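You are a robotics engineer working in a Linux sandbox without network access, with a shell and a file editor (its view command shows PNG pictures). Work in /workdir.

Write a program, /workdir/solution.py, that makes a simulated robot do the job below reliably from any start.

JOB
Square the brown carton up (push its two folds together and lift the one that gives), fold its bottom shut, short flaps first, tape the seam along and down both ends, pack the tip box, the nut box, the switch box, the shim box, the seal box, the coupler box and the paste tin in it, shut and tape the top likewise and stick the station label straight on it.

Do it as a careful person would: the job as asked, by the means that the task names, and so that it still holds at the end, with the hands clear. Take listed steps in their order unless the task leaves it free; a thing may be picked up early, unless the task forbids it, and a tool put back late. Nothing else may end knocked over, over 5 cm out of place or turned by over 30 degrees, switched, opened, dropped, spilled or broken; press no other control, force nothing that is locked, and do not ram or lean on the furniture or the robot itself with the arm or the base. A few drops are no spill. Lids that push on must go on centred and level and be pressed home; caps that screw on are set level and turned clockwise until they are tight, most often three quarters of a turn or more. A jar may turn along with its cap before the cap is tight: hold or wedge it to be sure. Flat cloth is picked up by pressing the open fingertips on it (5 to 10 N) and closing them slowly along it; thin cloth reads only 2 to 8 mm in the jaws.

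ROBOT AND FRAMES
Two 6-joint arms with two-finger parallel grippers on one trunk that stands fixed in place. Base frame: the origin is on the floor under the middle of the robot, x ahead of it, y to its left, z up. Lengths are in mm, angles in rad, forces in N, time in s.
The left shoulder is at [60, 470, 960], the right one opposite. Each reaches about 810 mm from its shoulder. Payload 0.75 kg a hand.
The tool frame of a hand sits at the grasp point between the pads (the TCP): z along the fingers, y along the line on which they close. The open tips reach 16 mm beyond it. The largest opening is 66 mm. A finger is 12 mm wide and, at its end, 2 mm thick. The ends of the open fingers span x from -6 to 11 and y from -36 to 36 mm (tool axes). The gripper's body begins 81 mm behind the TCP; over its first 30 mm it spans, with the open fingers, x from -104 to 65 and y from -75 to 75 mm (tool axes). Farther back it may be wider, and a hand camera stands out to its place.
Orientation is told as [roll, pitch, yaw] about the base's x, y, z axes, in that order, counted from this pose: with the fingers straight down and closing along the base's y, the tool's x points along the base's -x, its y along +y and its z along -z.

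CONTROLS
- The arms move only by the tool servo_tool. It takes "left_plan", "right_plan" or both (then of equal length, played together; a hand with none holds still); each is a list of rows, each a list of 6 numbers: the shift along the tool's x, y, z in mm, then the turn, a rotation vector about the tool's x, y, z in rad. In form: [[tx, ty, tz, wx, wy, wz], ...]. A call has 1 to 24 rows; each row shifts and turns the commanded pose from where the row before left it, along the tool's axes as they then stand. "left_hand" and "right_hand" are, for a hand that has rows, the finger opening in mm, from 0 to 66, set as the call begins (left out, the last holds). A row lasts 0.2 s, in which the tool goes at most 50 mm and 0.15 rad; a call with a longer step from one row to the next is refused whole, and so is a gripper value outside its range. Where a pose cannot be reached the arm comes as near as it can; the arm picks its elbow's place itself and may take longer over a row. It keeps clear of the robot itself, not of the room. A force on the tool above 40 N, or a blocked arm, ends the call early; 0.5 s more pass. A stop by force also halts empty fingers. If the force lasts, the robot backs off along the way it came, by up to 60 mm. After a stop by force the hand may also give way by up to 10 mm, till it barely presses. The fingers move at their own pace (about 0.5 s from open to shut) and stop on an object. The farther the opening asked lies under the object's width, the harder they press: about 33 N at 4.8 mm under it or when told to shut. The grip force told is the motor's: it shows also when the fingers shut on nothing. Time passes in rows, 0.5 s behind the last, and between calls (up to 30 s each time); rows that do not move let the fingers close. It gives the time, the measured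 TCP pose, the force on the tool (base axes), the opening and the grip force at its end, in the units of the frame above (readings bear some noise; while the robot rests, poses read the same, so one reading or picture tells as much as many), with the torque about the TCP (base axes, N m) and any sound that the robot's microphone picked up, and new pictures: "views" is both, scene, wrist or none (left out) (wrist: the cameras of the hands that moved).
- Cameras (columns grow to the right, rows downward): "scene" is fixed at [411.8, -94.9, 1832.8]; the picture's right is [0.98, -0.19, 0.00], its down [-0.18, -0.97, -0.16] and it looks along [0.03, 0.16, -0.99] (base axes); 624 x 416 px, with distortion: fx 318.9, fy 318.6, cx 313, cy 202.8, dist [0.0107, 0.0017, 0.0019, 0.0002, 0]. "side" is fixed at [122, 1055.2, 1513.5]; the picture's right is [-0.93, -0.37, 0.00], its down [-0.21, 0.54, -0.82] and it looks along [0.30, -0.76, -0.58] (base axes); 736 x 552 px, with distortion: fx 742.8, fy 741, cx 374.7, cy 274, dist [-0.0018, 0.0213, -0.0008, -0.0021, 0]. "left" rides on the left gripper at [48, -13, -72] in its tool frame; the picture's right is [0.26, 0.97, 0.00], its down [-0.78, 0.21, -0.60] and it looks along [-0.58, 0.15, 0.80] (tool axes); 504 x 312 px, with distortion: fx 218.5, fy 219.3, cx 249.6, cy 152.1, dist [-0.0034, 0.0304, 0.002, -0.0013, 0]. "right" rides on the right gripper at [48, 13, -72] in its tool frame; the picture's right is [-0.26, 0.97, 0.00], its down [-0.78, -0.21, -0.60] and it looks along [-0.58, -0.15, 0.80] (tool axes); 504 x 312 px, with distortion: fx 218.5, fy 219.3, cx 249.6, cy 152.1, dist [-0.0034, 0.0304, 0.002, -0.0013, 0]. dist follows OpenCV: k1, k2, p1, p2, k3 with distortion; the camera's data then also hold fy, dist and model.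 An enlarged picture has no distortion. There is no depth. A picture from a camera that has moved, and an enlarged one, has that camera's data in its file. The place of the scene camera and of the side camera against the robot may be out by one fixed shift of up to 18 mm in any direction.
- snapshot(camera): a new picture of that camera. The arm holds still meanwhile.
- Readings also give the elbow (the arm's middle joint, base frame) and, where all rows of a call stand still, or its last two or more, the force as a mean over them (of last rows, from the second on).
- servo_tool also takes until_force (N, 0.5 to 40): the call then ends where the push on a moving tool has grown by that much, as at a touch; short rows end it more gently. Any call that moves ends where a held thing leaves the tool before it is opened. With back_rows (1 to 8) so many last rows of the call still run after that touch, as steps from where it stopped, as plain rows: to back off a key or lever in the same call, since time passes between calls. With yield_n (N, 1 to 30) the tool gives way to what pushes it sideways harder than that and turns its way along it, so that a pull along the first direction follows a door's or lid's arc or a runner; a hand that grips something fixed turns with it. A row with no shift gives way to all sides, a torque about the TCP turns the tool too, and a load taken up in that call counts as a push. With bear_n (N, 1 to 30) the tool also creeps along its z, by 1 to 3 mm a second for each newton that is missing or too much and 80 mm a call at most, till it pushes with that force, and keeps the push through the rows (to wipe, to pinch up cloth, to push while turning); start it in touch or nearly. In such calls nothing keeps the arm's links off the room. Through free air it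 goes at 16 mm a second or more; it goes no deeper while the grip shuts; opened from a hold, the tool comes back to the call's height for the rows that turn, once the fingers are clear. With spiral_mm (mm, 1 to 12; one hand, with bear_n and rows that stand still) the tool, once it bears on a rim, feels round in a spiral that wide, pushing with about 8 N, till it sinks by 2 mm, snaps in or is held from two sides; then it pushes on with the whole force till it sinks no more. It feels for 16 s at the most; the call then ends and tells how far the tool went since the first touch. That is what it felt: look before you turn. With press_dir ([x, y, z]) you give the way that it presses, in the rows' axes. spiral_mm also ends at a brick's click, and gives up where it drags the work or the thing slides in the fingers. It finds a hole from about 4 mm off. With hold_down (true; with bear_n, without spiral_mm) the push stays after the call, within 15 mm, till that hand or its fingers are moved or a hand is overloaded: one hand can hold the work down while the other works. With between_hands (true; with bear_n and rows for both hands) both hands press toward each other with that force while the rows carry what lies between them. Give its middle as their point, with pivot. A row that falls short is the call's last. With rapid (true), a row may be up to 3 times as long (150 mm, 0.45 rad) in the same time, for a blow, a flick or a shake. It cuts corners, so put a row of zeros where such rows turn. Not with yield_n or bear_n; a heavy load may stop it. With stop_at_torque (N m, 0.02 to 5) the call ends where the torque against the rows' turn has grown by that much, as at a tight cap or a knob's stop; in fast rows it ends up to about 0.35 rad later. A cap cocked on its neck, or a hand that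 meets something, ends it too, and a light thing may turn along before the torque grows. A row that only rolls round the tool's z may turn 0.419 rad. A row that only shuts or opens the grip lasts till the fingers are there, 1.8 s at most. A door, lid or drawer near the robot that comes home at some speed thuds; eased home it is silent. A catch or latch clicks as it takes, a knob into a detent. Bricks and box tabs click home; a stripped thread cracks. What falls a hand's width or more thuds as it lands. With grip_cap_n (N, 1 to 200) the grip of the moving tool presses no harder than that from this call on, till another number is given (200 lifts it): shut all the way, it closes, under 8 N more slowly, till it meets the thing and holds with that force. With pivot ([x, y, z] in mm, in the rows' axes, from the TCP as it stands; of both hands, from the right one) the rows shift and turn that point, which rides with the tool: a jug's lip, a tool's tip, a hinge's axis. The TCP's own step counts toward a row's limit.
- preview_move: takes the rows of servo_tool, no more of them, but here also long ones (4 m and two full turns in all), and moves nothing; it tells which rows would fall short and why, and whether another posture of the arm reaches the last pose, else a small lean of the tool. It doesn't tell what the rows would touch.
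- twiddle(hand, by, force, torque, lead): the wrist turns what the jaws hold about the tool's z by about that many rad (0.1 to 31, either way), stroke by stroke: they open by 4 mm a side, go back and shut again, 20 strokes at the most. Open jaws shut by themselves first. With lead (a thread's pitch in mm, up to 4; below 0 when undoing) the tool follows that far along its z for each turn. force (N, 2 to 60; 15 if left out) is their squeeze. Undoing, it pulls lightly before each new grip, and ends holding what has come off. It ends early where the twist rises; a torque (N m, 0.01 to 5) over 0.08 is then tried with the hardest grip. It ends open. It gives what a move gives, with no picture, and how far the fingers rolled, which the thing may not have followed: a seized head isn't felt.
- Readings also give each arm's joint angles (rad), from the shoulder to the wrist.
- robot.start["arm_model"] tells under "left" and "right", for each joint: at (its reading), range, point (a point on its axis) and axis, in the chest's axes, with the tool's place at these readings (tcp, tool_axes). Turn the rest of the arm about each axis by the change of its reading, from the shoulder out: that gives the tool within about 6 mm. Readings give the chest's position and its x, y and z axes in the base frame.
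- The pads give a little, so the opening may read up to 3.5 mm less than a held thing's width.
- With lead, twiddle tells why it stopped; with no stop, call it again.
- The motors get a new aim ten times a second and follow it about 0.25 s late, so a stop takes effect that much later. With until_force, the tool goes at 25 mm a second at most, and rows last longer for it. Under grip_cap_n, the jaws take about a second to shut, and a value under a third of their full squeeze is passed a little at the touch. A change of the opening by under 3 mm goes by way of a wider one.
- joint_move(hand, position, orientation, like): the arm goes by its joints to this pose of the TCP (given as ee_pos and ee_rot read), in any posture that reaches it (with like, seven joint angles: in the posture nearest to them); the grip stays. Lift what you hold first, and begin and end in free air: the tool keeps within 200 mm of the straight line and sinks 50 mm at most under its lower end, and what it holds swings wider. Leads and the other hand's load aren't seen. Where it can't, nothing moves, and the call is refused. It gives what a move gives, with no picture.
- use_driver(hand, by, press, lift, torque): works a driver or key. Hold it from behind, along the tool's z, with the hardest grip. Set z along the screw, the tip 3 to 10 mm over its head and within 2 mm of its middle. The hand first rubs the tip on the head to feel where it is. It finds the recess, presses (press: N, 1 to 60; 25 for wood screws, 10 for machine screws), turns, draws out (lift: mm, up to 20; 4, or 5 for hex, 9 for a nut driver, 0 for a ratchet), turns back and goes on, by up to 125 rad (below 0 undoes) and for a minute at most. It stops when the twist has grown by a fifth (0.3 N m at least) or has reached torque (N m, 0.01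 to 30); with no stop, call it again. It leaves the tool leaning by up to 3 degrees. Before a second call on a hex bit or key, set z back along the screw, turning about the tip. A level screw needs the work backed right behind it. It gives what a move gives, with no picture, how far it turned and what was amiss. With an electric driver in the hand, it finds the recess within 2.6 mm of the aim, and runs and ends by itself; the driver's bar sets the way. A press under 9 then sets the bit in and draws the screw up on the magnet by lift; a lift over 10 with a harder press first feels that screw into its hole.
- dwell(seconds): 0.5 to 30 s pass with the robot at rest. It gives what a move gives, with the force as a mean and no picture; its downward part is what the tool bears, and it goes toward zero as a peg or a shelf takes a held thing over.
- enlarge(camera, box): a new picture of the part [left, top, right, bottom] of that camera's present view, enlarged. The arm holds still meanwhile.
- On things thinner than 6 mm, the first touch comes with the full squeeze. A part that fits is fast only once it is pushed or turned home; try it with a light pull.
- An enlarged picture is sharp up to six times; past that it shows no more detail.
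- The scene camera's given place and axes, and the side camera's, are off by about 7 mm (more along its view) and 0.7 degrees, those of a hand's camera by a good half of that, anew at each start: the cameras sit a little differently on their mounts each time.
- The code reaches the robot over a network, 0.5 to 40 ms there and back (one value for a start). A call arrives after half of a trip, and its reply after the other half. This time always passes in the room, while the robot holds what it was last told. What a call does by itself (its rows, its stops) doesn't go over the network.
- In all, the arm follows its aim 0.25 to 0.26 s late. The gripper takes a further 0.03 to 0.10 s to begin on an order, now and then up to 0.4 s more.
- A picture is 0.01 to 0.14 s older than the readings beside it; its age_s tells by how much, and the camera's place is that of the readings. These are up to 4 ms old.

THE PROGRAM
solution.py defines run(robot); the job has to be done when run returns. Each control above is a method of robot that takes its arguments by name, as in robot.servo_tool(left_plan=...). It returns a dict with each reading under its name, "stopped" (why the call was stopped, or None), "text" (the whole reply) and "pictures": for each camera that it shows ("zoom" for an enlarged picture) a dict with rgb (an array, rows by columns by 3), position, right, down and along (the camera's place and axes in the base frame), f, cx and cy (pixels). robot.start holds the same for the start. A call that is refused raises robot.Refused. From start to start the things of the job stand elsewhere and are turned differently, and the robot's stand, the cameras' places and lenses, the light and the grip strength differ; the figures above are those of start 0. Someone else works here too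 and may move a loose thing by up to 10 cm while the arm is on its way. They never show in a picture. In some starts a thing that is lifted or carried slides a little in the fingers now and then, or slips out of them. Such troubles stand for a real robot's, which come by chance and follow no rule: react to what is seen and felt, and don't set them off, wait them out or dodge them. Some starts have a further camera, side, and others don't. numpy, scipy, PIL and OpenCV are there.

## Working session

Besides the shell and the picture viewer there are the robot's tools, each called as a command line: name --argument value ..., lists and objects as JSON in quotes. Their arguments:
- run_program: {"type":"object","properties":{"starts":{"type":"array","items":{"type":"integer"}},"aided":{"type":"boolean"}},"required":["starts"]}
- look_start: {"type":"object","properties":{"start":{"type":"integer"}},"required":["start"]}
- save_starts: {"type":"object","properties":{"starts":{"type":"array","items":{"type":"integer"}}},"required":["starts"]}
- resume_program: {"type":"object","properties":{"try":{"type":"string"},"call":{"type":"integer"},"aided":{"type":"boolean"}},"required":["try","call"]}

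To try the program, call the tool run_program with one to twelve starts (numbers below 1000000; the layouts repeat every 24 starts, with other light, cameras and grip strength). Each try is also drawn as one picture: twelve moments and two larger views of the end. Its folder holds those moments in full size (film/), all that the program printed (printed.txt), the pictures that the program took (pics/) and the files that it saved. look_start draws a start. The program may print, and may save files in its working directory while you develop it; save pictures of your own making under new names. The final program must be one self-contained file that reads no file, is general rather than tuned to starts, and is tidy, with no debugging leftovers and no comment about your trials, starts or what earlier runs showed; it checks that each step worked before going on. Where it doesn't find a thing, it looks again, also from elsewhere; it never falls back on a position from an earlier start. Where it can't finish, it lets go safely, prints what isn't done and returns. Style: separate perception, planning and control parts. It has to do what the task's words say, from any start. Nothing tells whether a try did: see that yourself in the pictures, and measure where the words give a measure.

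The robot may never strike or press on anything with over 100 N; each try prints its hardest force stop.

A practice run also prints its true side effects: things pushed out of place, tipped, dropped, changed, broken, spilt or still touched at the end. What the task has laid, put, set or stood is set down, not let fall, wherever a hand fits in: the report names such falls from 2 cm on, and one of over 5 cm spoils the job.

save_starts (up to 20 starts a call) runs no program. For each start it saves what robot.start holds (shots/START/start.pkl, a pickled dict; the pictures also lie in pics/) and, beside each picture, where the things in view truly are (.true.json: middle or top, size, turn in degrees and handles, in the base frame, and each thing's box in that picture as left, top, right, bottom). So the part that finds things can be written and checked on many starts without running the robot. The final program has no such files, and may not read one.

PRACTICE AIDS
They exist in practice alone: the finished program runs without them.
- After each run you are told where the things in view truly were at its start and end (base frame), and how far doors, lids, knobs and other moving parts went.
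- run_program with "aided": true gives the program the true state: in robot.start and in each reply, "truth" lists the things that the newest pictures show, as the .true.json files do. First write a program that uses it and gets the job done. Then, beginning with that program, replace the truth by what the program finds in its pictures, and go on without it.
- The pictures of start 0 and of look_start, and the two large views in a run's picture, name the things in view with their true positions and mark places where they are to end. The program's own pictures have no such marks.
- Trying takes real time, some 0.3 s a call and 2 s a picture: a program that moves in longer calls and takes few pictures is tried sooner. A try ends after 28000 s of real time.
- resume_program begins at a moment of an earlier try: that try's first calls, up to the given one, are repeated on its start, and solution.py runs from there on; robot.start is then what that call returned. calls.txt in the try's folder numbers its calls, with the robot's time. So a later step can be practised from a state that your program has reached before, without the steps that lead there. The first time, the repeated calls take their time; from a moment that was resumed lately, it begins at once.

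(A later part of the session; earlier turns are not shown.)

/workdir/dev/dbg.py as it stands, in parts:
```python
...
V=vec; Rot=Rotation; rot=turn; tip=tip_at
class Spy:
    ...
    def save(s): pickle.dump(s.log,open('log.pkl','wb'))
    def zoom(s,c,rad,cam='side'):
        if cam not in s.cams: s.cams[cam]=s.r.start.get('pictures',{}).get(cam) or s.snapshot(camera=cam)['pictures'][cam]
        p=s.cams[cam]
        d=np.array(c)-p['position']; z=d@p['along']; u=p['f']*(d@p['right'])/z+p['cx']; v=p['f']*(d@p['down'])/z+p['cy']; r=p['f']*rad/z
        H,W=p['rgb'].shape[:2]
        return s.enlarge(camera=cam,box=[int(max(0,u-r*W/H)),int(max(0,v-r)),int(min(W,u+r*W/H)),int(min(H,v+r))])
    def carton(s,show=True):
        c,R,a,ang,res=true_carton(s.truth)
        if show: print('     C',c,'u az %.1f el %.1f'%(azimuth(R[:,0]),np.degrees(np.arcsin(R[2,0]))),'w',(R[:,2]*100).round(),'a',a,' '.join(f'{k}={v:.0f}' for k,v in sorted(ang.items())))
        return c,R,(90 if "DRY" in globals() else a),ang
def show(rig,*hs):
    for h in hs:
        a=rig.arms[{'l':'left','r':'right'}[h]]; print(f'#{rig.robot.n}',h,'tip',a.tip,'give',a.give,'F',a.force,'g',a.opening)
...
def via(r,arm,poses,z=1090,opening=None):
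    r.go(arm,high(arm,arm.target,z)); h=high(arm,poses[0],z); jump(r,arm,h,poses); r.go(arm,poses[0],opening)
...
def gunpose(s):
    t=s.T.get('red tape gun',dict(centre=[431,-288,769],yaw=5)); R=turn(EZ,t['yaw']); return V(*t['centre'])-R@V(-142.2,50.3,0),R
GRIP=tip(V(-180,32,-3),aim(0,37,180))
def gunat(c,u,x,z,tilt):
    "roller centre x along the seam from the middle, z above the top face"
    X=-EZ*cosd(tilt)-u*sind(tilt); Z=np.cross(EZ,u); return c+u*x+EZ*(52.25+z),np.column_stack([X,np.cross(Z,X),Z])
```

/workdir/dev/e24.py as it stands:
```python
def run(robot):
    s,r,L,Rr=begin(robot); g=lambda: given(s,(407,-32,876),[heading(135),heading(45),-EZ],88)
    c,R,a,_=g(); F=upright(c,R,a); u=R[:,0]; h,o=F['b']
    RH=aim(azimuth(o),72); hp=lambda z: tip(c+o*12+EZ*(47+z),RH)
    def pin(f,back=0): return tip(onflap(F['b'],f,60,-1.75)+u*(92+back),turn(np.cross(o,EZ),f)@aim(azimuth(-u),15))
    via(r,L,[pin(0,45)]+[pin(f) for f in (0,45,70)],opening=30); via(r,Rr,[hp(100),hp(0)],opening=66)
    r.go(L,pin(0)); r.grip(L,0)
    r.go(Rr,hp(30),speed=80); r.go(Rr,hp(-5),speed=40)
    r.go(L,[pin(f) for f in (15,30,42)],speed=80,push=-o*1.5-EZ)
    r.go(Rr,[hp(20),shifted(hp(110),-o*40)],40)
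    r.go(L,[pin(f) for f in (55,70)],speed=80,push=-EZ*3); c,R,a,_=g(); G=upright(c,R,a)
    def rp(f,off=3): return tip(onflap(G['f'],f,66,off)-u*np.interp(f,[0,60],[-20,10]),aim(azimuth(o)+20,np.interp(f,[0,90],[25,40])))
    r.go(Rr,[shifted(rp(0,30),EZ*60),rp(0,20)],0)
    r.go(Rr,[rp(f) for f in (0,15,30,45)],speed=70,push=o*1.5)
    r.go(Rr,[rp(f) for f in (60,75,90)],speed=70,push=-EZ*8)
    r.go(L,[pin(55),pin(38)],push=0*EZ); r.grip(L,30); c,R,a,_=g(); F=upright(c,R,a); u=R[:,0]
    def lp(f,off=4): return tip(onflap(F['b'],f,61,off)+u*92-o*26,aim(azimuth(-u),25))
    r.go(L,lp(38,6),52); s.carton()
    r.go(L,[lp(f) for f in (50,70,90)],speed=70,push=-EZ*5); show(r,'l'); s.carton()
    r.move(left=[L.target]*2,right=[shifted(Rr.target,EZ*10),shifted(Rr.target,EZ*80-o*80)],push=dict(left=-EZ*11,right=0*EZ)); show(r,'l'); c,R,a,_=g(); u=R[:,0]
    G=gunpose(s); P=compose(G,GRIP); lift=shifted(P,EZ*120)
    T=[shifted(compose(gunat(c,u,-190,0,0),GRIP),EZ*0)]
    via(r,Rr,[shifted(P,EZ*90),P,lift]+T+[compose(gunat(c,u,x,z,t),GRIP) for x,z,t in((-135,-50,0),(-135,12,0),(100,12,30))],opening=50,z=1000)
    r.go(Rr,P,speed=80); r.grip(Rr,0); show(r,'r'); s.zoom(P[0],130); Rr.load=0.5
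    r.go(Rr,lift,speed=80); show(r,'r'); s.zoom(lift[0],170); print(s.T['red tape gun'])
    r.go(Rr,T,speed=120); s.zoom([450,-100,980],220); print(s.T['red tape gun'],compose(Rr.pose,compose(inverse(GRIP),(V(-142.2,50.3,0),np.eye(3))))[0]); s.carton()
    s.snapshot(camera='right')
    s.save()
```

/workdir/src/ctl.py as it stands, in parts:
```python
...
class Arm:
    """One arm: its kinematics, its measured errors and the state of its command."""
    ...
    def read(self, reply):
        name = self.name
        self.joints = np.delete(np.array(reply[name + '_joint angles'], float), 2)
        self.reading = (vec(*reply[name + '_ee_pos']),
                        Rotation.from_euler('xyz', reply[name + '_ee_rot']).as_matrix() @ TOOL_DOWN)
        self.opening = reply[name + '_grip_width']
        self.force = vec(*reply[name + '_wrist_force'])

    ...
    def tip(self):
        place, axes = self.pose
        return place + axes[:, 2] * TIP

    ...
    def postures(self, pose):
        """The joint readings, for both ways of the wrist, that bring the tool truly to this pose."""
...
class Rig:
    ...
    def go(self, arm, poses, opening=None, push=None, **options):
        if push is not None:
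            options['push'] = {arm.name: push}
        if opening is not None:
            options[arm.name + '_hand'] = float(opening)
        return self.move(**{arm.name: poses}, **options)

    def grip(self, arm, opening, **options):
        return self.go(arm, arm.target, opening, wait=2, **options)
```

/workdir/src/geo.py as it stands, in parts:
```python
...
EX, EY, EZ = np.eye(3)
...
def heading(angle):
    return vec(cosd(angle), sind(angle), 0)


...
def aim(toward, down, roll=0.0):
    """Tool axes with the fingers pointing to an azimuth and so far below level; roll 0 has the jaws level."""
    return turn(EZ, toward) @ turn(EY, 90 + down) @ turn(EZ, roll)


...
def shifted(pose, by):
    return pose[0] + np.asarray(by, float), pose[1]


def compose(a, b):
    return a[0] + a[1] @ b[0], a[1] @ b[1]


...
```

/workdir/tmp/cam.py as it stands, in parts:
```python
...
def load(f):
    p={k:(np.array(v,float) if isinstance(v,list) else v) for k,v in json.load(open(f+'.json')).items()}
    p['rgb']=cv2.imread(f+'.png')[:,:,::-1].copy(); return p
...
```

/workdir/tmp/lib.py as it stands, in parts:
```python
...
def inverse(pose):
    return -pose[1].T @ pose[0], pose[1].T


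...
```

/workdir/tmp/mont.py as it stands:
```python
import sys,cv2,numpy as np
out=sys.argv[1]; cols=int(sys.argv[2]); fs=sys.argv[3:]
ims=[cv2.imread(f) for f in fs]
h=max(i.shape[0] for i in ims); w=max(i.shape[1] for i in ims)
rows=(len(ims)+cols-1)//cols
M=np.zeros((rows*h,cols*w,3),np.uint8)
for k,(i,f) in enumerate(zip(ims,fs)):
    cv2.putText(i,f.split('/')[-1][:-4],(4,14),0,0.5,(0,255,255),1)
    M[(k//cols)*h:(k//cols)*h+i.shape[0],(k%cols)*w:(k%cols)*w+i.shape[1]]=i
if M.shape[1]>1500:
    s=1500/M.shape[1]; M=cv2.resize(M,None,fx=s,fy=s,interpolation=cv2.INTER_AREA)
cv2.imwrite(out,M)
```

```bash
cd /workdir && ls runs && ls start0/pics && python3 - <<'E'
import json
for t in json.load(open('shots/13/pics/000_scene.true.json'))['things']: print(t)
E
./mx e24.py; ./dry runs/035_start13 v 2>&1 | tail -20; ls runs/035_start13
```

```text
003_start1
004_start1
005_start1
006_start12
007_start12
008_start12
009_start12
010_start12
011_start12
012_start12
013_start12
014_start12
015_start12
016_start12
016_start13
016_start14
017_start12
017_start7
017_start8
018_start12
018_start13
019_start12
019_start13
019_start16
019_start17
020_start13
021_start12
021_start13
022_start12
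022_start13
023_start13
024_start13
025_start13
026_start13
027_start13
028_start13
029_start13
030_start13
031_start13
032_start13
033_start13
034_start13
035_start13
036_start13
000_left.json
000_left.png
000_right.json
000_right.png
000_scene.json
000_scene.png
000_side.json
000_side.png
{'name': 'brown carton', 'centre': [413.0, 105.0, 742.0], 'size': [240.0, 101.0, 4.0], 'yaw': -90.0, 'tilt': 0, 'foot_top_z': [740.0, 743.0]}
{'name': 'tip box', 'centre': [298.0, 305.0, 756.0], 'size': [62.0, 42.0, 32.0], 'yaw': -87.0, 'tilt': 0, 'foot_top_z': [740.0, 772.0], 'box': [227, 109, 254, 140]}
{'name': 'brown carton inside', 'top': [368.0, 105.0, 828.0], 'size': [228.0, 158.0], 'yaw': -90.0}
{'name': 'nut box', 'centre': [298.0, 410.0, 758.0], 'size': [62.0, 45.0, 36.0], 'yaw': -94.0, 'tilt': 0, 'foot_top_z': [740.0, 776.0], 'box': [205, 80, 233, 111]}
{'name': 'switch box', 'centre': [378.0, 305.0, 754.0], 'size': [75.0, 36.0, 28.0], 'yaw': -92.0, 'tilt': 0, 'foot_top_z': [740.0, 768.0], 'box': [251, 93, 278, 124]}
{'name': 'shim box', 'centre': [378.0, 410.0, 751.0], 'size': [60.0, 45.0, 22.0], 'yaw': -85.0, 'tilt': 0, 'foot_top_z': [740.0, 762.0], 'box': [229, 67, 256, 95]}
{'name': 'seal box', 'centre': [458.0, 305.0, 755.0], 'size': [55.0, 45.0, 30.0], 'yaw': -88.0, 'tilt': 0, 'foot_top_z': [740.0, 770.0], 'box': [275, 79, 301, 107]}
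{'name': 'coupler box', 'centre': [458.0, 410.0, 755.0], 'size': [70.0, 40.0, 30.0], 'yaw': -93.0, 'tilt': 0, 'foot_top_z': [740.0, 770.0], 'box': [253, 49, 279, 81]}
{'name': 'paste tin', 'centre': [538.0, 330.0, 757.0], 'size': [52.0, 52.0, 34.0], 'yaw': -90.0, 'tilt': 0, 'foot_top_z': [740.0, 774.0], 'box': [297, 58, 315, 81]}
{'name': 'station label', 'centre': [403.0, -445.0, 815.0], 'size': [76.0, 114.0, 0.0], 'yaw': -90.0, 'tilt': 0, 'foot_top_z': [814.0, 816.0], 'box': [427, 306, 485, 364]}
{'name': 'brown carton back bottom flap', 'centre': [319.0, -65.0, 752.0], 'handles': [[284.0, -104.0, 752.0]], 'moves': 'turns', 'axis': [0.0, -1.0, 0.0], 'pivot': [362.0, -65.0, 752.0], 'now': 0.0, 'shut_open': [90.0, 0.0], 'box': [316, 193, 368, 275]}
{'name': 'brown carton front bottom flap', 'centre': [319.0, 105.0, 742.0], 'handles': [[284.0, 144.0, 742.0]], 'moves': 'turns', 'axis': [0.0, 1.0, 0.0], 'pivot': [362.0, 105.0, 742.0], 'now': 0.0, 'shut_open': [90.0, 0.0], 'box': [252, 154, 281, 191]}
{'name': 'brown carton left bottom flap', 'centre': [323.0, 140.0, 749.0], 'handles': [[288.0, 113.0, 750.0]], 'moves': 'turns', 'axis': [0.0, -1.0, 0.03], 'pivot': [366.0, 140.0, 749.0], 'now': 0.0, 'shut_open': [90.0, 0.0], 'box': [253, 136, 289, 191]}
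{'name': 'brown carton back wall', 'centre': [413.0, -65.0, 752.0], 'moves': 'turns', 'axis': [-1.0, 0.0, 0.0], 'pivot': [413.0, -185.0, 750.0], 'now': 178.0, 'shut_open': [90.0, 0.0], 'box': [319, 166, 400, 256]}
{'name': 'brown carton left wall', 'centre': [413.0, 140.0, 749.0], 'moves': 'turns', 'axis': [-1.0, 0.0, 0.0], 'pivot': [413.0, 55.0, 750.0], 'now': 2.0, 'shut_open': [90.0, 0.0], 'box': [278, 115, 331, 180]}
{'name': 'brown carton back top flap', 'centre': [507.0, -65.0, 752.0], 'handles': [[542.0, -65.0, 752.0]], 'moves': 'turns', 'axis': [0.0, 1.0, 0.0], 'pivot': [464.0, -65.0, 752.0], 'now': 0.0, 'shut_open': [90.0, 0.0], 'box': [347, 145, 425, 232]}
FAST JOINT right [ 301.8 -114.1 1063.2] [-0.  -0.   0.1  0.7 -0.  -0.7]
     C [ 380.6 -114.7  889.3] u az 170.5 el -0.1 w [ -3. -16. -99.] a 89.9 bb=10 fb=2 lb=77 rb=77
#22 l tip [342.3  30.3 931.7] give [-1.5 -0.4 -0.5] F [-3.7  5.5  2.4] g 52.0
     C [ 380.6 -114.7  889.3] u az 170.5 el -0.1 w [ -3. -16. -99.] a 89.9 bb=10 fb=2 lb=77 rb=77
#23 l tip [341.2  30.3 930.2] give [-2.5 -0.4 -1.9] F [-3.7  5.5  2.4] g 52.0
Traceback (most recent call last):
  File "/workdir/./dry", line 33, in <module>
    f=Fake(); pr=print; G['print']=lambda *a,**k:(pr(*a) if len(sys.argv)>2 else None); G['run'](f); print('dry ok, t=%.0f'%f.t)
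                                                                                        ~~~~~~~~^^^
  File "solution.py", line 420, in run
    via(r,Rr,[shifted(P,EZ*90),P,lift]+T+[compose(gunat(c,u,x,z,t),GRIP) for x,z,t in((-135,-50,0),(-135,12,0),(100,12,30))],opening=50,z=1000)
    ~~~^^^^^^^^^^^^^^^^^^^^^^^^^^^^^^^^^^^^^^^^^^^^^^^^^^^^^^^^^^^^^^^^^^^^^^^^^^^^^^^^^^^^^^^^^^^^^^^^^^^^^^^^^^^^^^^^^^^^^^^^^^^^^^^^^^^^^^^^
  File "solution.py", line 357, in via
    r.go(arm,high(arm,arm.target,z)); h=high(arm,poses[0],z); jump(r,arm,h,poses); r.go(arm,poses[0],opening)
                                                              ~~~~^^^^^^^^^^^^^^^
  File "solution.py", line 339, in jump
    rig.swing(arm,max(best,key=lambda b:b[0])[1])
                  ~~~^^^^^^^^^^^^^^^^^^^^^^^^
ValueError: max() iterable argument is empty
calls.txt
film
film.png
log.pkl
pics
printed.txt
solution.py
```

View /workdir/start0/pics/000_side.png

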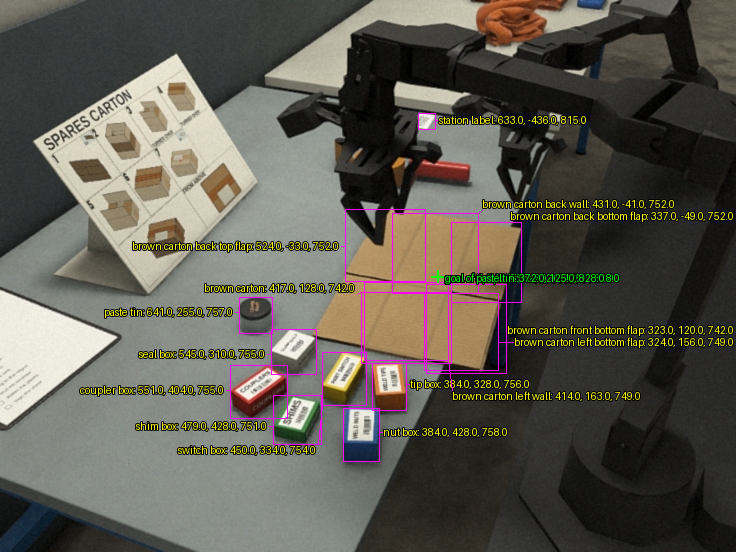

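```bash
cd /workdir && ls runs/010_start12/pics runs/011_start12/pics runs/012_start12/pics runs/009_start12/pics runs/008_start12/pics runs/007_start12/pics runs/006_start12/pics; ls dev; cat runs/012_start12/printed.txt | head -50
```

```text
runs/006_start12/pics:
000_left.json
000_left.png
000_right.json
000_right.png
000_scene.json
000_scene.png
000_side.json
000_side.png
005_zoom.json
005_zoom.png
006_right.json
006_right.png
008_zoom.json
008_zoom.png
011_zoom.json
011_zoom.png
013_zoom.json
013_zoom.png
015_zoom.json
015_zoom.png

runs/007_start12/pics:
000_left.json
000_left.png
000_right.json
000_right.png
000_scene.json
000_scene.png
000_side.json
000_side.png
007_zoom.json
007_zoom.png
010_zoom.json
010_zoom.png
012_zoom.json
012_zoom.png
014_zoom.json
014_zoom.png
017_zoom.json
017_zoom.png

runs/008_start12/pics:
017_side.json
017_side.png
018_zoom.json
018_zoom.png
020_zoom.json
020_zoom.png
022_zoom.json
022_zoom.png
024_zoom.json
024_zoom.png
027_zoom.json
027_zoom.png

runs/009_start12/pics:
000_left.json
000_left.png
000_right.json
000_right.png
000_scene.json
000_scene.png
000_side.json
000_side.png
003_right.json
003_right.png
005_zoom.json
005_zoom.png
006_right.json
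006_right.png
007_zoom.json
007_zoom.png
011_right.json
011_right.png
012_zoom.json
012_zoom.png

runs/010_start12/pics:
012_right.json
012_right.png
013_side.json
013_side.png
014_zoom.json
014_zoom.png
021_zoom.json
021_zoom.png
026_zoom.json
026_zoom.png
030_zoom.json
030_zoom.png
032_zoom.json
032_zoom.png
035_zoom.json
035_zoom.png
037_zoom.json
037_zoom.png
039_zoom.json
039_zoom.png

runs/011_start12/pics:
013_right.json
013_right.png
014_side.json
014_side.png
015_zoom.json
015_zoom.png
026_zoom.json
026_zoom.png
029_zoom.json
029_zoom.png
032_zoom.json
032_zoom.png
034_zoom.json
034_zoom.png
037_zoom.json
037_zoom.png
039_zoom.json
039_zoom.png
043_zoom.json
043_zoom.png

runs/012_start12/pics:
013_right.json
013_right.png
014_side.json
014_side.png
015_zoom.json
015_zoom.png
021_zoom.json
021_zoom.png
029_scene.json
029_scene.png
030_zoom.json
030_zoom.png
038_zoom.json
038_zoom.png
041_zoom.json
041_zoom.png
dbg.py
e1.py
e10.py
e11.py
e12.py
e13.py
e14.py
e15.py
e16.py
e17.py
e18.py
e19.py
e2.py
e20.py
e21.py
e22.py
e23.py
e24.py
e3.py
e4.py
e5.py
e6.py
e7.py
e8.py
e9.py
kin.py
lib0.py
rob.py
truth.py
     piv 44 twist 1 roller [558.9  56.8 864.7] foot 834.0 tilt 132 Tq [-0.1, 0.09, 0.18]
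WARNING right path infeasible (array([  29.1,    8.8,   97.6,  128.5,    9.9, -122.8]), array([ 57.5,  29.6, 116.2, 260.7,  48.3,  39.5]))
WARNING right path infeasible (array([ 46.6,  12.8, 114.7, 173.9,  11.2, -91.2]), array([ 57.5,  17.8, 119.8, 231.2,  24.5, -29.4]))
t=21.5 r tip [437.9 -65.7 958.8] err [0. 0. 0.] F [5.8, 7.4, -6.6] g 21.8 22.5 ['right hand out of reach, approached as far as the arm can: row 2 (row 2: joint 4 at its end (1 is at the shoulder); short by 6.0 mm and 0.035 rad)']
     piv 43 twist -1 roller [507.4 -68.9 783.4] foot 763.0 tilt 101 Tq [-0.12, 0.46, -0.06]
WARNING right path infeasible (array([ 46.6,  12.5, 115.3, 175.2,  11.5, -97.7]), array([ 68. ,  16.8, 121.7, 244.8,  30.8, -31.5]))
t=22.5 r tip [435.1 -66.7 955.4] err [0. 0. 0.] F [7.0, 8.0, -9.0] g 21.8 22.3 ['right hand out of reach, approached as far as the arm can: row 2 (row 2: joint 4 at its end (1 is at the shoulder); short by 6.0 mm and 0.017 rad)']
     piv 43 twist -1 roller [504.  -72.7 780. ] foot 760.0 tilt 100 Tq [0.01, 0.3, -0.07]
WARNING right path infeasible (array([  46.6,    6.4,   62.1,  173.7,   10.6, -221.1]), array([ 68. ,  36.7, 118. , 357.7,  27.6, -30.8]))
WARNING right path infeasible (array([  47. ,   12.3,   69.5,  176.2,    1.5, -219.1]), array([ 62.3,  41.5, 115.9, 355.8,  14.1, -33.3]))
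t=29.4 r tip [408.2  45.7 944.5] err [0. 0. 0.] F [-3.7, -7.9, -3.0] g 21.8 22.9 ['right hand out of reach, approached as far as the arm can: row 1 (row 1: joint 4 at its end (1 is at the shoulder); short by 6.0 mm and 0.017 rad)']
     piv 43 twist -1 roller [480.8  38.5 770.9] foot 752.0 tilt 95 Tq [0.02, 0.19, 0.06]
WARNING right path infeasible (array([ 56. ,  24.6,  83.8, 108.9, -13.3, -36.4]), array([ 74. ,  33.8,  96.2, 175.4,   0. ,  30.5]))
t=38.6 r tip [285.9 149.7 924.7] err [ 7.2  1.  11.4] F [-0.4, -8.5, 3.9] g 21.9 22.6 
     piv 42 twist 1 roller [379.  133.4 762.1] foot 745.0 tilt 89 Tq [0.01, -0.49, 0.14]
t=46.8 r tip [308.2 -83.6 931.4] err [ 4.2  4.5 16.2] F [-0.3, 2.4, 10.1] g 22.0 23.4 
     piv 42 twist 3 roller [ 296.5 -176.8  764.6] foot 747.0 tilt 90 Tq [-0.8, 0.0, -0.34]
t=50.2 r tip [309.8 -19.1 924. ] err [ 6.  -0.8  8.8] F [-1.3, -12.9, 4.8] g 22.9 23.3 
     piv 42 twist 6 roller [ 295.7 -123.5  764.6] foot 747.0 tilt 90 Tq [-0.5, -0.04, 0.17]
t=53.5 r tip [314.5 -71.2 947.2] err [10.2  6.  26.5] F [0.4, 3.6, 23.0] g 28.9 23.2 
     piv 40 twist 19 roller [ 308.1 -117.   764.2] foot 747.0 tilt 84 Tq [-1.49, -0.06, -0.23]
t=55.9 r tip [308.7 -98.2 891.5] err [5.  3.7 0.2] F [1.0, 5.8, -2.5] g 23.1 23.7 
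     piv 30 twist -7 roller [259.7  22.4 765.6] foot 689.0 tilt 77 Tq [0.23, -0.17, -0.22]
t=59.5 r tip [ 302.2  -78.5 1030. ] err [-1.5 -1.1 -2. ] F [-1.8, -8.6, -6.4] g 21.8 23.3 
     piv 33 twist -2 roller [258.5 -42.  852. ] foot 830.0 tilt 80 Tq [0.2, -0.14, 0.2]
```

```bash
cd /workdir && python3 tmp/mont.py tmp/a.png 3 runs/009_start12/pics/003_right.png runs/009_start12/pics/005_zoom.png runs/009_start12/pics/007_zoom.png runs/009_start12/pics/012_zoom.png runs/010_start12/pics/021_zoom.png runs/010_start12/pics/026_zoom.png
```

```text
(no output)
```

View /workdir/tmp/a.png

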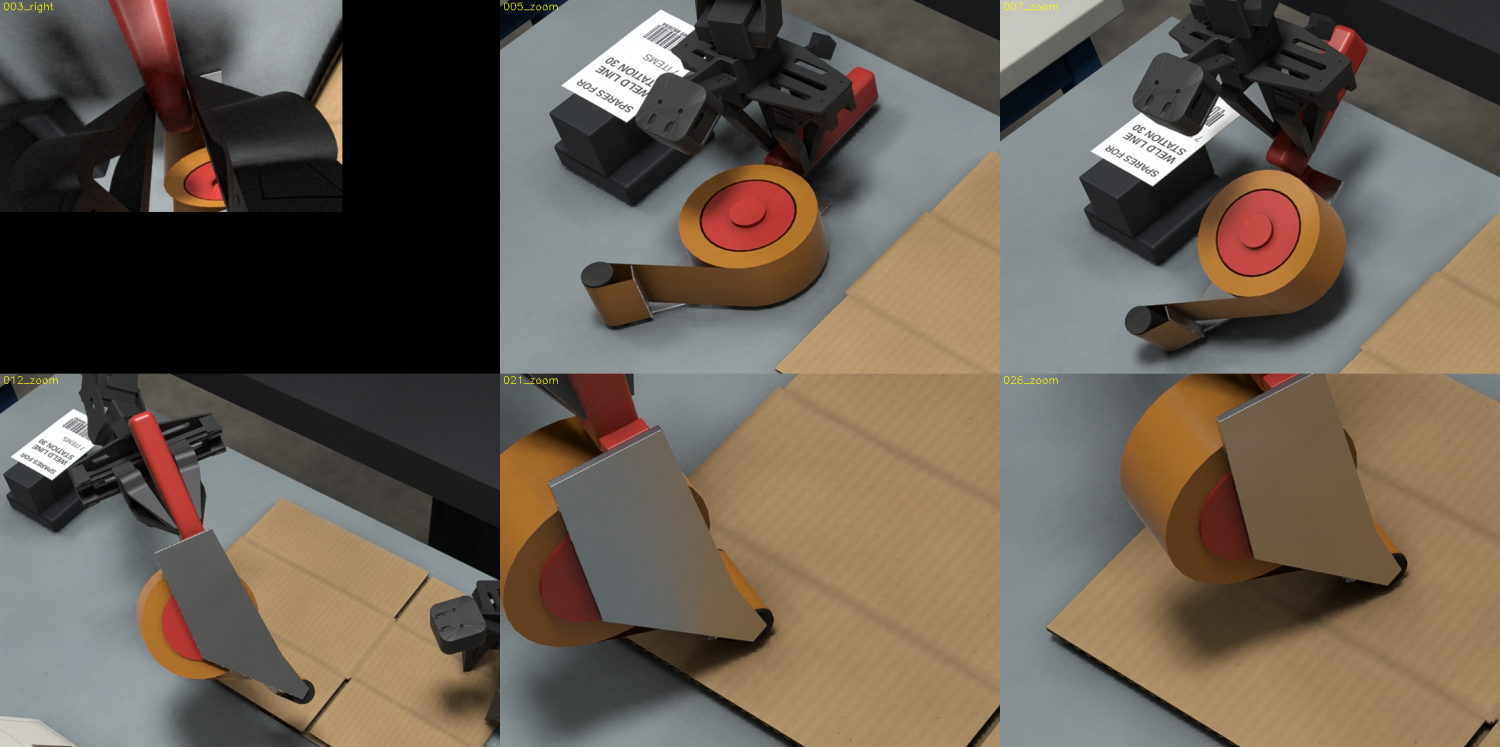

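```bash
cd /workdir && cat > tmp/k1.py <<'E'
exec(''.join(open(f).read() for f in('src/geo.py','src/ctl.py','dev/dbg.py','dev/truth.py')))
A=Arm('right')
class S: T={}
G=gunpose(S)
def pr(n,p): print(n,p[0].round(),[np.degrees(q).round() for q in A.postures(p)])
for roll,pit in((180,37),(0,46)):
    GR=tip(V(-180,32,-3),aim(0,pit,roll)); P=compose(G,GR)
    pr('pick',P); pr('lift',shifted(P,EZ*120))
    c=V(407,-32,876); u=heading(135)
    for x,z,t in((-190,0,0),(-135,-50,0),(-135,-50,-45),(-135,-50,-90),(-135,12,0),(0,12,0),(100,12,30),(135,0,45),(135,-50,45),(135,-50,90)):
        pr(str((x,z,t)),compose(gunat(c,u,x,z,t),GR))
E
python3 tmp/k1.py; python3 - <<'E'
import json,glob
for i in range(13):
    seen={}
    for f in glob.glob(f'/workdir/shots/{i}/pics/*.true.json'):
        for t in json.load(open(f))['things']: seen[t['name']]=t
    print(i,[(seen[k]['centre'],seen[k]['yaw']) if k in seen else None for k in('brown carton','red tape gun','station label')])
E
```

```text
pick [ 382. -311.  776.] [array([  42.,   29.,  147., -141.,   50.,   -3.]), array([ 42.,  29., 147.,  39., -50., 177.])]
lift [ 382. -311.  896.] [array([  42.,   -2.,  148., -111.,   31.,  -42.]), array([ 42.,  -2., 148.,  69., -31., 138.])]
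(-190, 0, 0) [ 559. -194. 1121.] [array([ 25.,  21.,  57.,  13.,  67., -22.]), array([  25.,   21.,   57., -167.,  -67.,  158.])]
(-135, -50, 0) [ 520. -155. 1071.] [array([ 32.,  16.,  74.,  10.,  54., -17.]), array([  32.,   16.,   74., -170.,  -54.,  163.])]
(-135, -50, -45) [ 610. -245.  992.] [array([  6.,  43.,  53.,  56.,  80., -31.]), array([   6.,   43.,   53., -124.,  -80.,  149.])]
(-135, -50, -90) [ 634. -268.  846.] []
(-135, 12, 0) [ 520. -155. 1133.] [array([ 32.,  17.,  60.,   9.,  66., -14.]), array([  32.,   17.,   60., -171.,  -66.,  166.])]
(0, 12, 0) [ 425.  -59. 1133.] [array([49., 15., 64., -3., 64.,  5.]), array([  49.,   15.,   64.,  177.,  -64., -175.])]
(100, 12, 30) [ 283.   83. 1123.] []
(135, 0, 45) [ 226.  139. 1087.] []
(135, -50, 45) [ 226.  139. 1037.] []
(135, -50, 90) [171. 195. 910.] []
pick [ 384. -310.  778.] [array([  38.,   23.,  145., -137.,   34.,  167.]), array([ 38.,  23., 145.,  43., -34., -13.])]
lift [ 384. -310.  898.] [array([ 38.,  -5., 142., -82.,  23., 107.]), array([ 38.,  -5., 142.,  98., -23., -73.])]
(-190, 0, 0) [ 558. -195. 1119.] [array([ 24.,  15.,  71.,  19.,  52., 153.]), array([  24.,   15.,   71., -161.,  -52.,  -27.])]
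(-135, -50, 0) [ 519. -156. 1069.] [array([ 31.,  11.,  85.,  16.,  39., 157.]), array([  31.,   11.,   85., -164.,  -39.,  -23.])]
(-135, -50, -45) [ 608. -245.  991.] [array([  6.,  37.,  68.,  64.,  69., 139.]), array([   6.,   37.,   68., -116.,  -69.,  -41.])]
(-135, -50, -90) [ 632. -269.  846.] [array([  0.,  73.,  45.,  91.,  89., 151.]), array([  0.,  73.,  45., -89., -89., -29.])]
(-135, 12, 0) [ 519. -156. 1131.] [array([ 31.,  11.,  74.,  13.,  51., 162.]), array([  31.,   11.,   74., -167.,  -51.,  -18.])]
(0, 12, 0) [ 424.  -61. 1131.] [array([  50.,    9.,   77.,   -4.,   49., -174.]), array([ 50.,   9.,  77., 176., -49.,   6.])]
(100, 12, 30) [ 282.   81. 1122.] [array([  82.,   32.,   47.,  -47.,   76., -155.]), array([ 82.,  32.,  47., 133., -76.,  25.])]
(135, 0, 45) [ 226.  137. 1086.] []
(135, -50, 45) [ 226.  137. 1036.] [array([  90.,   54.,   27.,  -59.,   86., -157.]), array([ 90.,  54.,  27., 121., -86.,  23.])]
(135, -50, 90) [170. 193. 910.] []
0 [([417.0, 128.0, 742.0], -85.0), None, ([633.0, -436.0, 815.0], -86.0)]
1 [([452.0, 100.0, 742.0], -91.0), None, ([332.0, -458.0, 815.0], -126.0)]
2 [([379.0, 104.0, 742.0], -77.0), None, ([495.0, -450.0, 815.0], -77.0)]
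3 [([423.0, 117.0, 742.0], -82.0), None, ([403.0, -458.0, 815.0], -101.0)]
4 [([437.0, 98.0, 742.0], -87.0), None, ([416.0, -462.0, 815.0], -77.0)]
5 [([354.0, 113.0, 742.0], -69.0), None, ([328.0, -451.0, 815.0], -120.0)]
6 [([416.0, 124.0, 742.0], -96.0), None, ([334.0, -469.0, 815.0], -114.0)]
7 [None, None, ([365.0, -486.0, 815.0], -106.0)]
8 [([360.0, 100.0, 742.0], -81.0), None, ([516.0, -462.0, 815.0], -119.0)]
9 [([396.0, 128.0, 742.0], -86.0), None, ([398.0, -496.0, 815.0], -76.0)]
10 [([407.0, 118.0, 742.0], -98.0), None, ([328.0, -471.0, 815.0], -122.0)]
11 [([446.0, 122.0, 742.0], -78.0), None, ([421.0, -459.0, 815.0], -103.0)]
12 [([413.0, 105.0, 742.0], -90.0), None, ([403.0, -445.0, 815.0], -90.0)]
```

```bash
cd /workdir && cat dev/e22.py dev/e21.py dev/e20.py dev/e19.py
```

```text
def run(robot):
    s,r,L,Rr=begin(robot); c,R,a,_=given(s,(420,22,876),[EY,EX,-EZ],88)
    C=(c,R); end=(V(410,-30,875),turn(EZ,45)@R); path=[shifted(C,EZ*12),shifted(blend(C,end,.5),EZ*12),shifted(end,EZ*12),end]
    both=lambda Cs,off=0: dict(left=[hold(C,a,1,20,off) for C in Cs],right=[hold(C,a,-1,-33,off) for C in Cs])
    P=both([C],20)
    for h in HANDS: via(r,r.arms[h],[shifted(both([C],50)[h][0],EZ*110)]+P[h]+both(path)[h])
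    r.move(**P,left_hand=50,right_hand=50)
    r.move(**both([C]),speed=50)
    for K in [C]+path: r.move(**both([K]),push=dict(left=-K[1][:,0]*5,right=K[1][:,0]*5))
    r.move(**both([end,end],0),push=dict(left=V(0,0,0),right=V(0,0,0)),speed=50)
    r.move(**both([end,shifted(end,EZ*200)],25))
    c,R,a,_=given(s,end[0],end[1].T,88); F=upright(c,R,a); u=R[:,0]; h,o=F['b']
    RH=aim(azimuth(o),72); hp=lambda z: tip(c+o*15+EZ*(47+z),RH)
    RL=aim(azimuth(-u),35)
    def lp(f,up=0): return tip(onflap(F['b'],f,np.interp(f,[0,55],[78,72]),np.interp(f,[0,55,90],[9,3,4.5]))+u*55+EZ*up,RL)
    via(r,L,[lp(0,20)]+[lp(f) for f in (0,45,90)],opening=0); via(r,Rr,[hp(100),hp(0)],opening=66)
    r.go(Rr,hp(12),speed=80); r.go(Rr,hp(-14),speed=40); show(r,'r'); s.zoom([413,-20,900],200); s.carton()
    r.go(L,lp(0),speed=40,push=-EZ*4); show(r,'l'); s.carton()
    r.go(L,[lp(f) for f in (15,30,40)],speed=60,push=-EZ*4-o); show(r,'l','r'); s.zoom([413,-20,900],200); s.carton()
    r.go(Rr,[hp(20),shifted(hp(110),-o*40)],40); s.carton()
    r.go(L,[lp(f) for f in (55,70,88)],speed=60,push=-EZ*7); show(r,'l'); s.zoom([413,-20,900],200); c,R,a,_=given(s,end[0],end[1].T,88); G=upright(c,R,a)
    def rp(f,off=3): return tip(onflap(G['f'],f,66,off)-u*np.interp(f,[0,60],[-20,25]),aim(azimuth(o)+20,np.interp(f,[0,90],[25,40])))
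    r.go(Rr,[shifted(rp(0,30),EZ*60),rp(0,20)],0)
    r.go(Rr,[rp(f) for f in (0,15,30,45)],speed=70,push=o*1.5); show(r,'r'); s.carton()
    r.go(Rr,[rp(f) for f in (60,75,90)],speed=70,push=-EZ*5); show(r,'r'); s.carton()
    r.move(left=shifted(lp(89),-o*12),speed=40); show(r,'l'); s.carton()
    r.grip(L,50); show(r,'l'); s.zoom([413,-20,900],200); s.carton()
    r.move(left=[L.target]*2,right=[shifted(Rr.target,EZ*10),shifted(Rr.target,EZ*80-o*80)],push=dict(left=-EZ*10,right=0*EZ)); show(r,'l'); s.zoom([413,-20,900],200); s.carton()
    s.save()
def run(robot):
    s,r,L,Rr=begin(robot); c,R,a,_=given(s,(416,26,876),[EY,EX,-EZ],83); F=upright(c,R,a)
    def sp(k,f,off=3): return tip(onflap(F[k],f,66,off),aim(azimuth(-F[k][1]),np.interp(f,[0,90,135],[25,50,66])))
    both=lambda fs,off=3: dict(left=[sp('l',f,off) for f in fs],right=[sp('r',f,off) for f in fs])
    for h in HANDS: jump(r,r.arms[h],both([0],30)[h][0],both(range(0,136,15))[h])
    r.move(**both(range(0,61,15)),left_hand=40,right_hand=40,speed=80); show(r,'l','r'); look(s)
    for fs in ([75,90],[100,110],[120,135]):
        r.move(**both(fs),speed=60,push=dict(left=-4*EZ,right=-4*EZ)); show(r,'l','r'); s.carton()
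        if L.give[2]>12: break
    s.zoom([413,20,900],200)
    r.move(**both([90,60,30,0]),speed=80,push=dict(left=0*EZ,right=0*EZ)); s.zoom([413,20,900],200); s.carton(); s.save()
def hold(C,a,k,pitch,off=0,w=-10):
    n=V(k*sind(a),k*cosd(a),0); t=V(0,0,k); z=-n; R=np.column_stack([np.cross(t,z),t,z])
    if R[1,0]>0: R=R@turn(EZ,180)
    return compose(C,tip(V(k*120,0,w)+n*(3.5+off+5.5*sind(abs(pitch))),R@turn(EY,pitch)))
def run(robot):
    s,r,L,Rr=begin(robot); c,R,a,_=given(s,(408,61,828),[EY,EZ,EX],85)
    C=(c,R); up=(V(420,30,925),R); path=[up]+[(up[0],turn(R[:,0],b)@R) for b in (30,60,90)]; path.append((V(420,30,880),path[-1][1]))
    both=lambda Cs,off=0: dict(left=[hold(C,a,1,20,off) for C in Cs],right=[hold(C,a,-1,25,off) for C in Cs])
    P=both([C],20)
    for h in HANDS: jump(r,r.arms[h],shifted(P[h][0],EZ*110),P[h]+both(path)[h])
    r.move(**P,left_hand=50,right_hand=50)
    r.move(**both([C]),speed=50); show(r,'l','r')
    r.move(**both([C]),push=dict(left=-R[:,0]*5,right=R[:,0]*5)); show(r,'l','r'); s.carton()
    r.move(**both(path[:1])); s.carton()
    r.move(**both(path[1:])); show(r,'l','r'); s.zoom([413,0,860],220); s.carton()
    end=shifted(path[-1],-EZ*4)
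    r.move(**both([end]),speed=30); s.carton()
    r.move(**both([end,end],0),push=dict(left=V(0,0,0),right=V(0,0,0)),speed=50)
    r.move(**both([end,shifted(end,EZ*100)],40)); s.zoom([413,0,860],220); s.carton(); s.save()
def prong(p,down,w=62):
    R=aim(90,down,90); lo=min((R@V(0,k*w/2,16) for k in (1,-1)),key=lambda v:v[2]); return (p-lo,R)
def fork(H,a,back=0):
    P=prong(H+170*V(0,-cosd(a),sind(a)),np.interp(a,[0,15,45,90,140],[75,72,55,45,45])); return shifted(P,-P[1][:,2]*back)
def run(robot):
    s=Spy(robot); r=Rig(s); L,Rr=r.left,r.right
    RL=aim(90,115); H=V(395,-15,743.5)
    jump(r,L,tip([415,239,830],RL)); jump(r,Rr,prong(V(395,-195,880),75),[fork(H-EY*25,a) for a in range(0,141,10)])
    r.move(left=tip([415,239,760],RL),right=prong(V(395,-195,840),75),left_hand=0,right_hand=62)
    r.move(left=tip([415,239,741],RL),right=prong(V(395,-195,737),75),speed=60); z0=737+Rr.give[2]
    r.move(right=prong(V(395,-195,z0+8.5),75),speed=40); z0-=Rr.give[2]
    r.move(right=prong(V(395,-193,z0+8.5),75),speed=40)
    r.move(right=prong(V(395,-181,z0+8.5),75),speed=40)
    H=H+V(0,5,0); d=unit(V(20,410,0))
    sq=lambda f,z=0: dict(left=-d*f,right=d*f-EZ*z)
    r.move(left=L.target,right=Rr.target,push=sq(18),speed=40)
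    r.move(right=fork(H,10),speed=50); s.carton()
    r.move(left=[L.target]*2,right=[fork(H,20),fork(H,30)],push=sq(9),speed=60); show(r,'l','r'); s.carton()
    S=[(40,0,25),(50,-8,25),(60,-16,26),(70,-24,28),(82,-30,30)]
    r.move(right=[fork(H+V(0,d,0),a) for a,d,l in S],left=[tip([415,238+d,743],aim(90,90+l)) for a,d,l in S],push=sq(5,2),speed=60); show(r,'l','r'); s.carton()
    H=H+V(0,-30,0)
    r.move(right=fork(H,82),push=dict(right=V(0,3.5,-8))); show(r,'r'); s.carton()
    r.move(left=[shifted(L.target,V(0,15,15)),tip([413,350,900],RL)],push=dict(left=V(0,0,0))); s.zoom([413,0,800],200); s.carton()
    for amax in (120,135,145):
        a=s.carton(False)[2]
        if a<50 or a>100: return
        r.go(Rr,[fork(H,b) for b in np.linspace(100,amax,6)],push=V(0,1,-5),speed=70); show(r,'r'); s.zoom([413,0,800],200); s.carton()
        r.go(Rr,[fork(H,b) for b in np.linspace(amax,90,6)],push=V(0,0,-5),speed=70); show(r,'r'); s.carton()
    r.go(Rr,[fork(H,90),fork(H,90,back=80)],push=V(0,0,0),speed=50); s.carton()
    s.zoom([413,0,800],200)
    s.save()
```

```bash
cd /workdir && python3 - <<'E'
s=open('dev/e24.py').read()
i=s.index("    G=gunpose(s)")
s=s[:i]+'''    G=gunpose(s); P=compose(G,GRIP); lift=shifted(P,EZ*150)
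    T=[(V(400,-310,980),aim(0,90,180)),(V(420,-310,1020),aim(-60,90,180)),(V(470,-280,1040),aim(45,75,0)),compose(gunat(c,u,-190,-50,0),GRIP)]
    via(r,Rr,[shifted(P,EZ*90),P,lift]+T+[compose(gunat(c,u,x,z,t),GRIP) for x,z,t in((-135,-50,0),(-135,12,0),(50,12,0))],opening=50,z=1000)
    r.go(Rr,P,speed=80); r.grip(Rr,0); show(r,'r'); s.zoom(P[0],130,'scene'); Rr.load=0.5
    r.go(Rr,lift,speed=80); show(r,'r'); s.zoom(lift[0],170); print(s.T.get('red tape gun'))
    r.go(Rr,T,speed=120); s.zoom([520,-150,980],160); print(s.T.get('red tape gun'),compose(Rr.pose,compose(inverse(GRIP),(V(-142.2,50.3,0),np.eye(3))))[0]); s.carton()
    s.snapshot(camera='right')
    s.save()
'''
open('dev/e24.py','w').write(s)
E
./mx e24.py; ./dry runs/035_start13 2>&1 | tail -5
```

```text
FAST JOINT right [ 301.8 -114.1 1063.2] [-0.  -0.   0.1  0.7 -0.  -0.7]
dry ok, t=69
```

resume_program --try "runs/035_start13" --call 73 --aided true

```text
start 13: the program ran to its end; ended at 179 s after 41 calls; force stops 0; side effects: spares back bottom is still touched; spares front bottom is still touched; spares gun is still touched; picture: runs/037_start13/film.png
truly, at the start (base frame, mm): brown carton middle [413.0, 105.0, 742.0], turned -90.0 degrees; tip box middle [298.0, 305.0, 756.0], turned -87.0 degrees; brown carton inside top [368.0, 105.0, 828.0], turned -90.0 degrees; nut box middle [298.0, 410.0, 758.0], turned -94.0 degrees; switch box middle [378.0, 305.0, 754.0], turned -92.0 degrees; shim box middle [378.0, 410.0, 751.0], turned -85.0 degrees; seal box middle [458.0, 305.0, 755.0], turned -88.0 degrees; coupler box middle [458.0, 410.0, 755.0], turned -93.0 degrees; paste tin middle [538.0, 330.0, 757.0], turned -90.0 degrees; station label middle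 [403.0, -445.0, 815.0], turned -90.0 degrees; brown carton back bottom flap middle [319.0, -65.0, 752.0], turned to 0.0 degrees (shut 90.0, open 0.0); brown carton front bottom flap middle [319.0, 105.0, 742.0], turned to 0.0 degrees (shut 90.0, open 0.0); brown carton left bottom flap middle [323.0, 140.0, 749.0], turned to 0.0 degrees (shut 90.0, open 0.0); brown carton back wall middle [413.0, -65.0, 752.0], turned to 178.0 degrees (shut 90.0, open 0.0); brown carton left wall middle [413.0, 140.0, 749.0], turned to 2.0 degrees (shut 90.0, open 0.0); brown carton back top flap middle [507.0, -65.0, 752.0], turned to 0.0 degrees (shut 90.0, open 0.0)
truly, at the end (base frame, mm): brown carton middle [341.0, -105.0, 876.0], turned -44.0 degrees; tip box middle [298.0, 305.0, 756.0], turned -87.0 degrees; brown carton inside top [402.0, -43.0, 921.0], turned -44.0 degrees; nut box middle [298.0, 410.0, 758.0], turned -94.0 degrees; switch box middle [378.0, 305.0, 754.0], turned -92.0 degrees; shim box middle [378.0, 410.0, 751.0], turned -85.0 degrees; seal box middle [458.0, 305.0, 755.0], turned -88.0 degrees; coupler box middle [458.0, 410.0, 755.0], turned -93.0 degrees; paste tin middle [538.0, 330.0, 757.0], turned -90.0 degrees; station label middle [403.0, -445.0, 815.0], turned -90.0 degrees; brown carton left bottom flap middle [346.0, 13.0, 923.0], turned to 90.0 degrees (shut 90.0, open 0.0); red tape gun middle [575.0, -205.0, 1029.0], turned 71.0 degrees; brown carton left wall middle [314.0, 43.0, 876.0], turned to 90.8 degrees (shut 90.0, open 0.0); brown carton front bottom flap middle [372.0, -74.0, 928.0], turned to 89.3 degrees (shut 90.0, open 0.0); brown carton back bottom flap middle [431.0, -10.0, 927.0], turned to 90.3 degrees (shut 90.0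, open 0.0); brown carton back wall middle [461.0, 21.0, 876.0], turned to 89.2 degrees (shut 90.0, open 0.0)
truly, parts that move: brown carton back bottom flap turns from 90 (shut) to 0 (open) degrees: 0 at the start, -1.4 to 90.3 on the way, 90.3 at the end; brown carton front bottom flap turns from 90 (shut) to 0 (open) degrees: 0 at the start, -1.4 to 90.3 on the way, 89.3 at the end; brown carton left bottom flap turns from 90 (shut) to 0 (open) degrees: 0 at the start, 0 to 90 on the way, 90 at the end; brown carton back wall turns from 90 (shut) to 0 (open) degrees: 178 at the start, 89.1 to 178 on the way, 89.2 at the end; brown carton left wall turns from 90 (shut) to 0 (open) degrees: 2 at the start, 2 to 90.9 on the way, 90.8 at the end; brown carton back top flap turns from 90 (shut) to 0 (open) degrees: 0 at the start, 0 to 0 on the way, 0 at the end; brown carton right bottom flap turns from 90 (shut) to 0 (open) degrees: 72 at the start, 72 to 92.2 on the way, 90 at the end; brown carton right wall turns from 90 (shut) to 0 (open) degrees: 87.4 at the start, 87.4 to 87.7 on the way, 87.7 at the end
     C [406.6 -31.7 876.3] u az 135.5 el -0.0 w [   0.    0. -100.] a 87.4 bb=-1 fb=-1 lb=74 rb=72
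     C [394.8 -42.5 876.2] u az 134.3 el 0.0 w [  -0.   -0. -100.] a 87.7 bb=66 fb=-1 lb=87 rb=89
     C [402.2 -41.2 876.2] u az 135.5 el 0.0 w [   0.    0. -100.] a 90.9 bb=36 fb=90 lb=90 rb=90
     C [402.2 -41.2 876.2] u az 135.5 el 0.0 w [   0.    0. -100.] a 90.9 bb=39 fb=90 lb=90 rb=90
#25 l tip [336.   22.5 936.5] give [ 0.7 -1.4  3.9] F [ 0.9 -0.1  8. ] g 52.4
     C [401.2 -42.2 876.2] u az 135.5 el 0.0 w [  -0.   -0. -100.] a 90.9 bb=90 fb=90 lb=90 rb=90
#26 l tip [336.   22.5 937.4] give [ 0.7 -1.5  4.8] F [-0.8  3.   7.9] g 52.4
     C [401.2 -42.1 876.2] u az 135.7 el 0.0 w [  -0.    0. -100.] a 90.8 bb=90 fb=90 lb=90 lt=-0
#32 r tip [ 396.1 -310.4  763.7] give [ 1.2 -0.8 -2.3] F [-3.1 -2.3  6.1] g 21.9
#35 r tip [ 395.3 -311.4  914.8] give [ 0.4 -1.8 -1.2] F [  0.6   1.9 -10.3] g 21.7
{'name': 'red tape gun', 'centre': [429.0, -298.0, 916.0], 'size': [307.0, 125.0, 58.0], 'yaw': 3.0, 'tilt': 3, 'foot_top_z': [879.0, 953.0], 'handles': [[337.0, -321.0, 921.0]]}
{'name': 'red tape gun', 'centre': [575.0, -205.0, 1029.0], 'size': [307.0, 125.0, 58.0], 'yaw': 71.0, 'tilt': 93, 'foot_top_z': [873.0, 1185.0], 'handles': [[561.0, -198.0, 1123.0]]} [ 573.  -207.7 1021.6]
     C [401.3 -42.1 876.3] u az 135.6 el -0.1 w [   0.   -0. -100.] a 90.8 bb=90 fb=89 lb=90
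```

```bash
cd /workdir && ./sh '*' 3 6
```

```text
23:52
runs/037_start13
```

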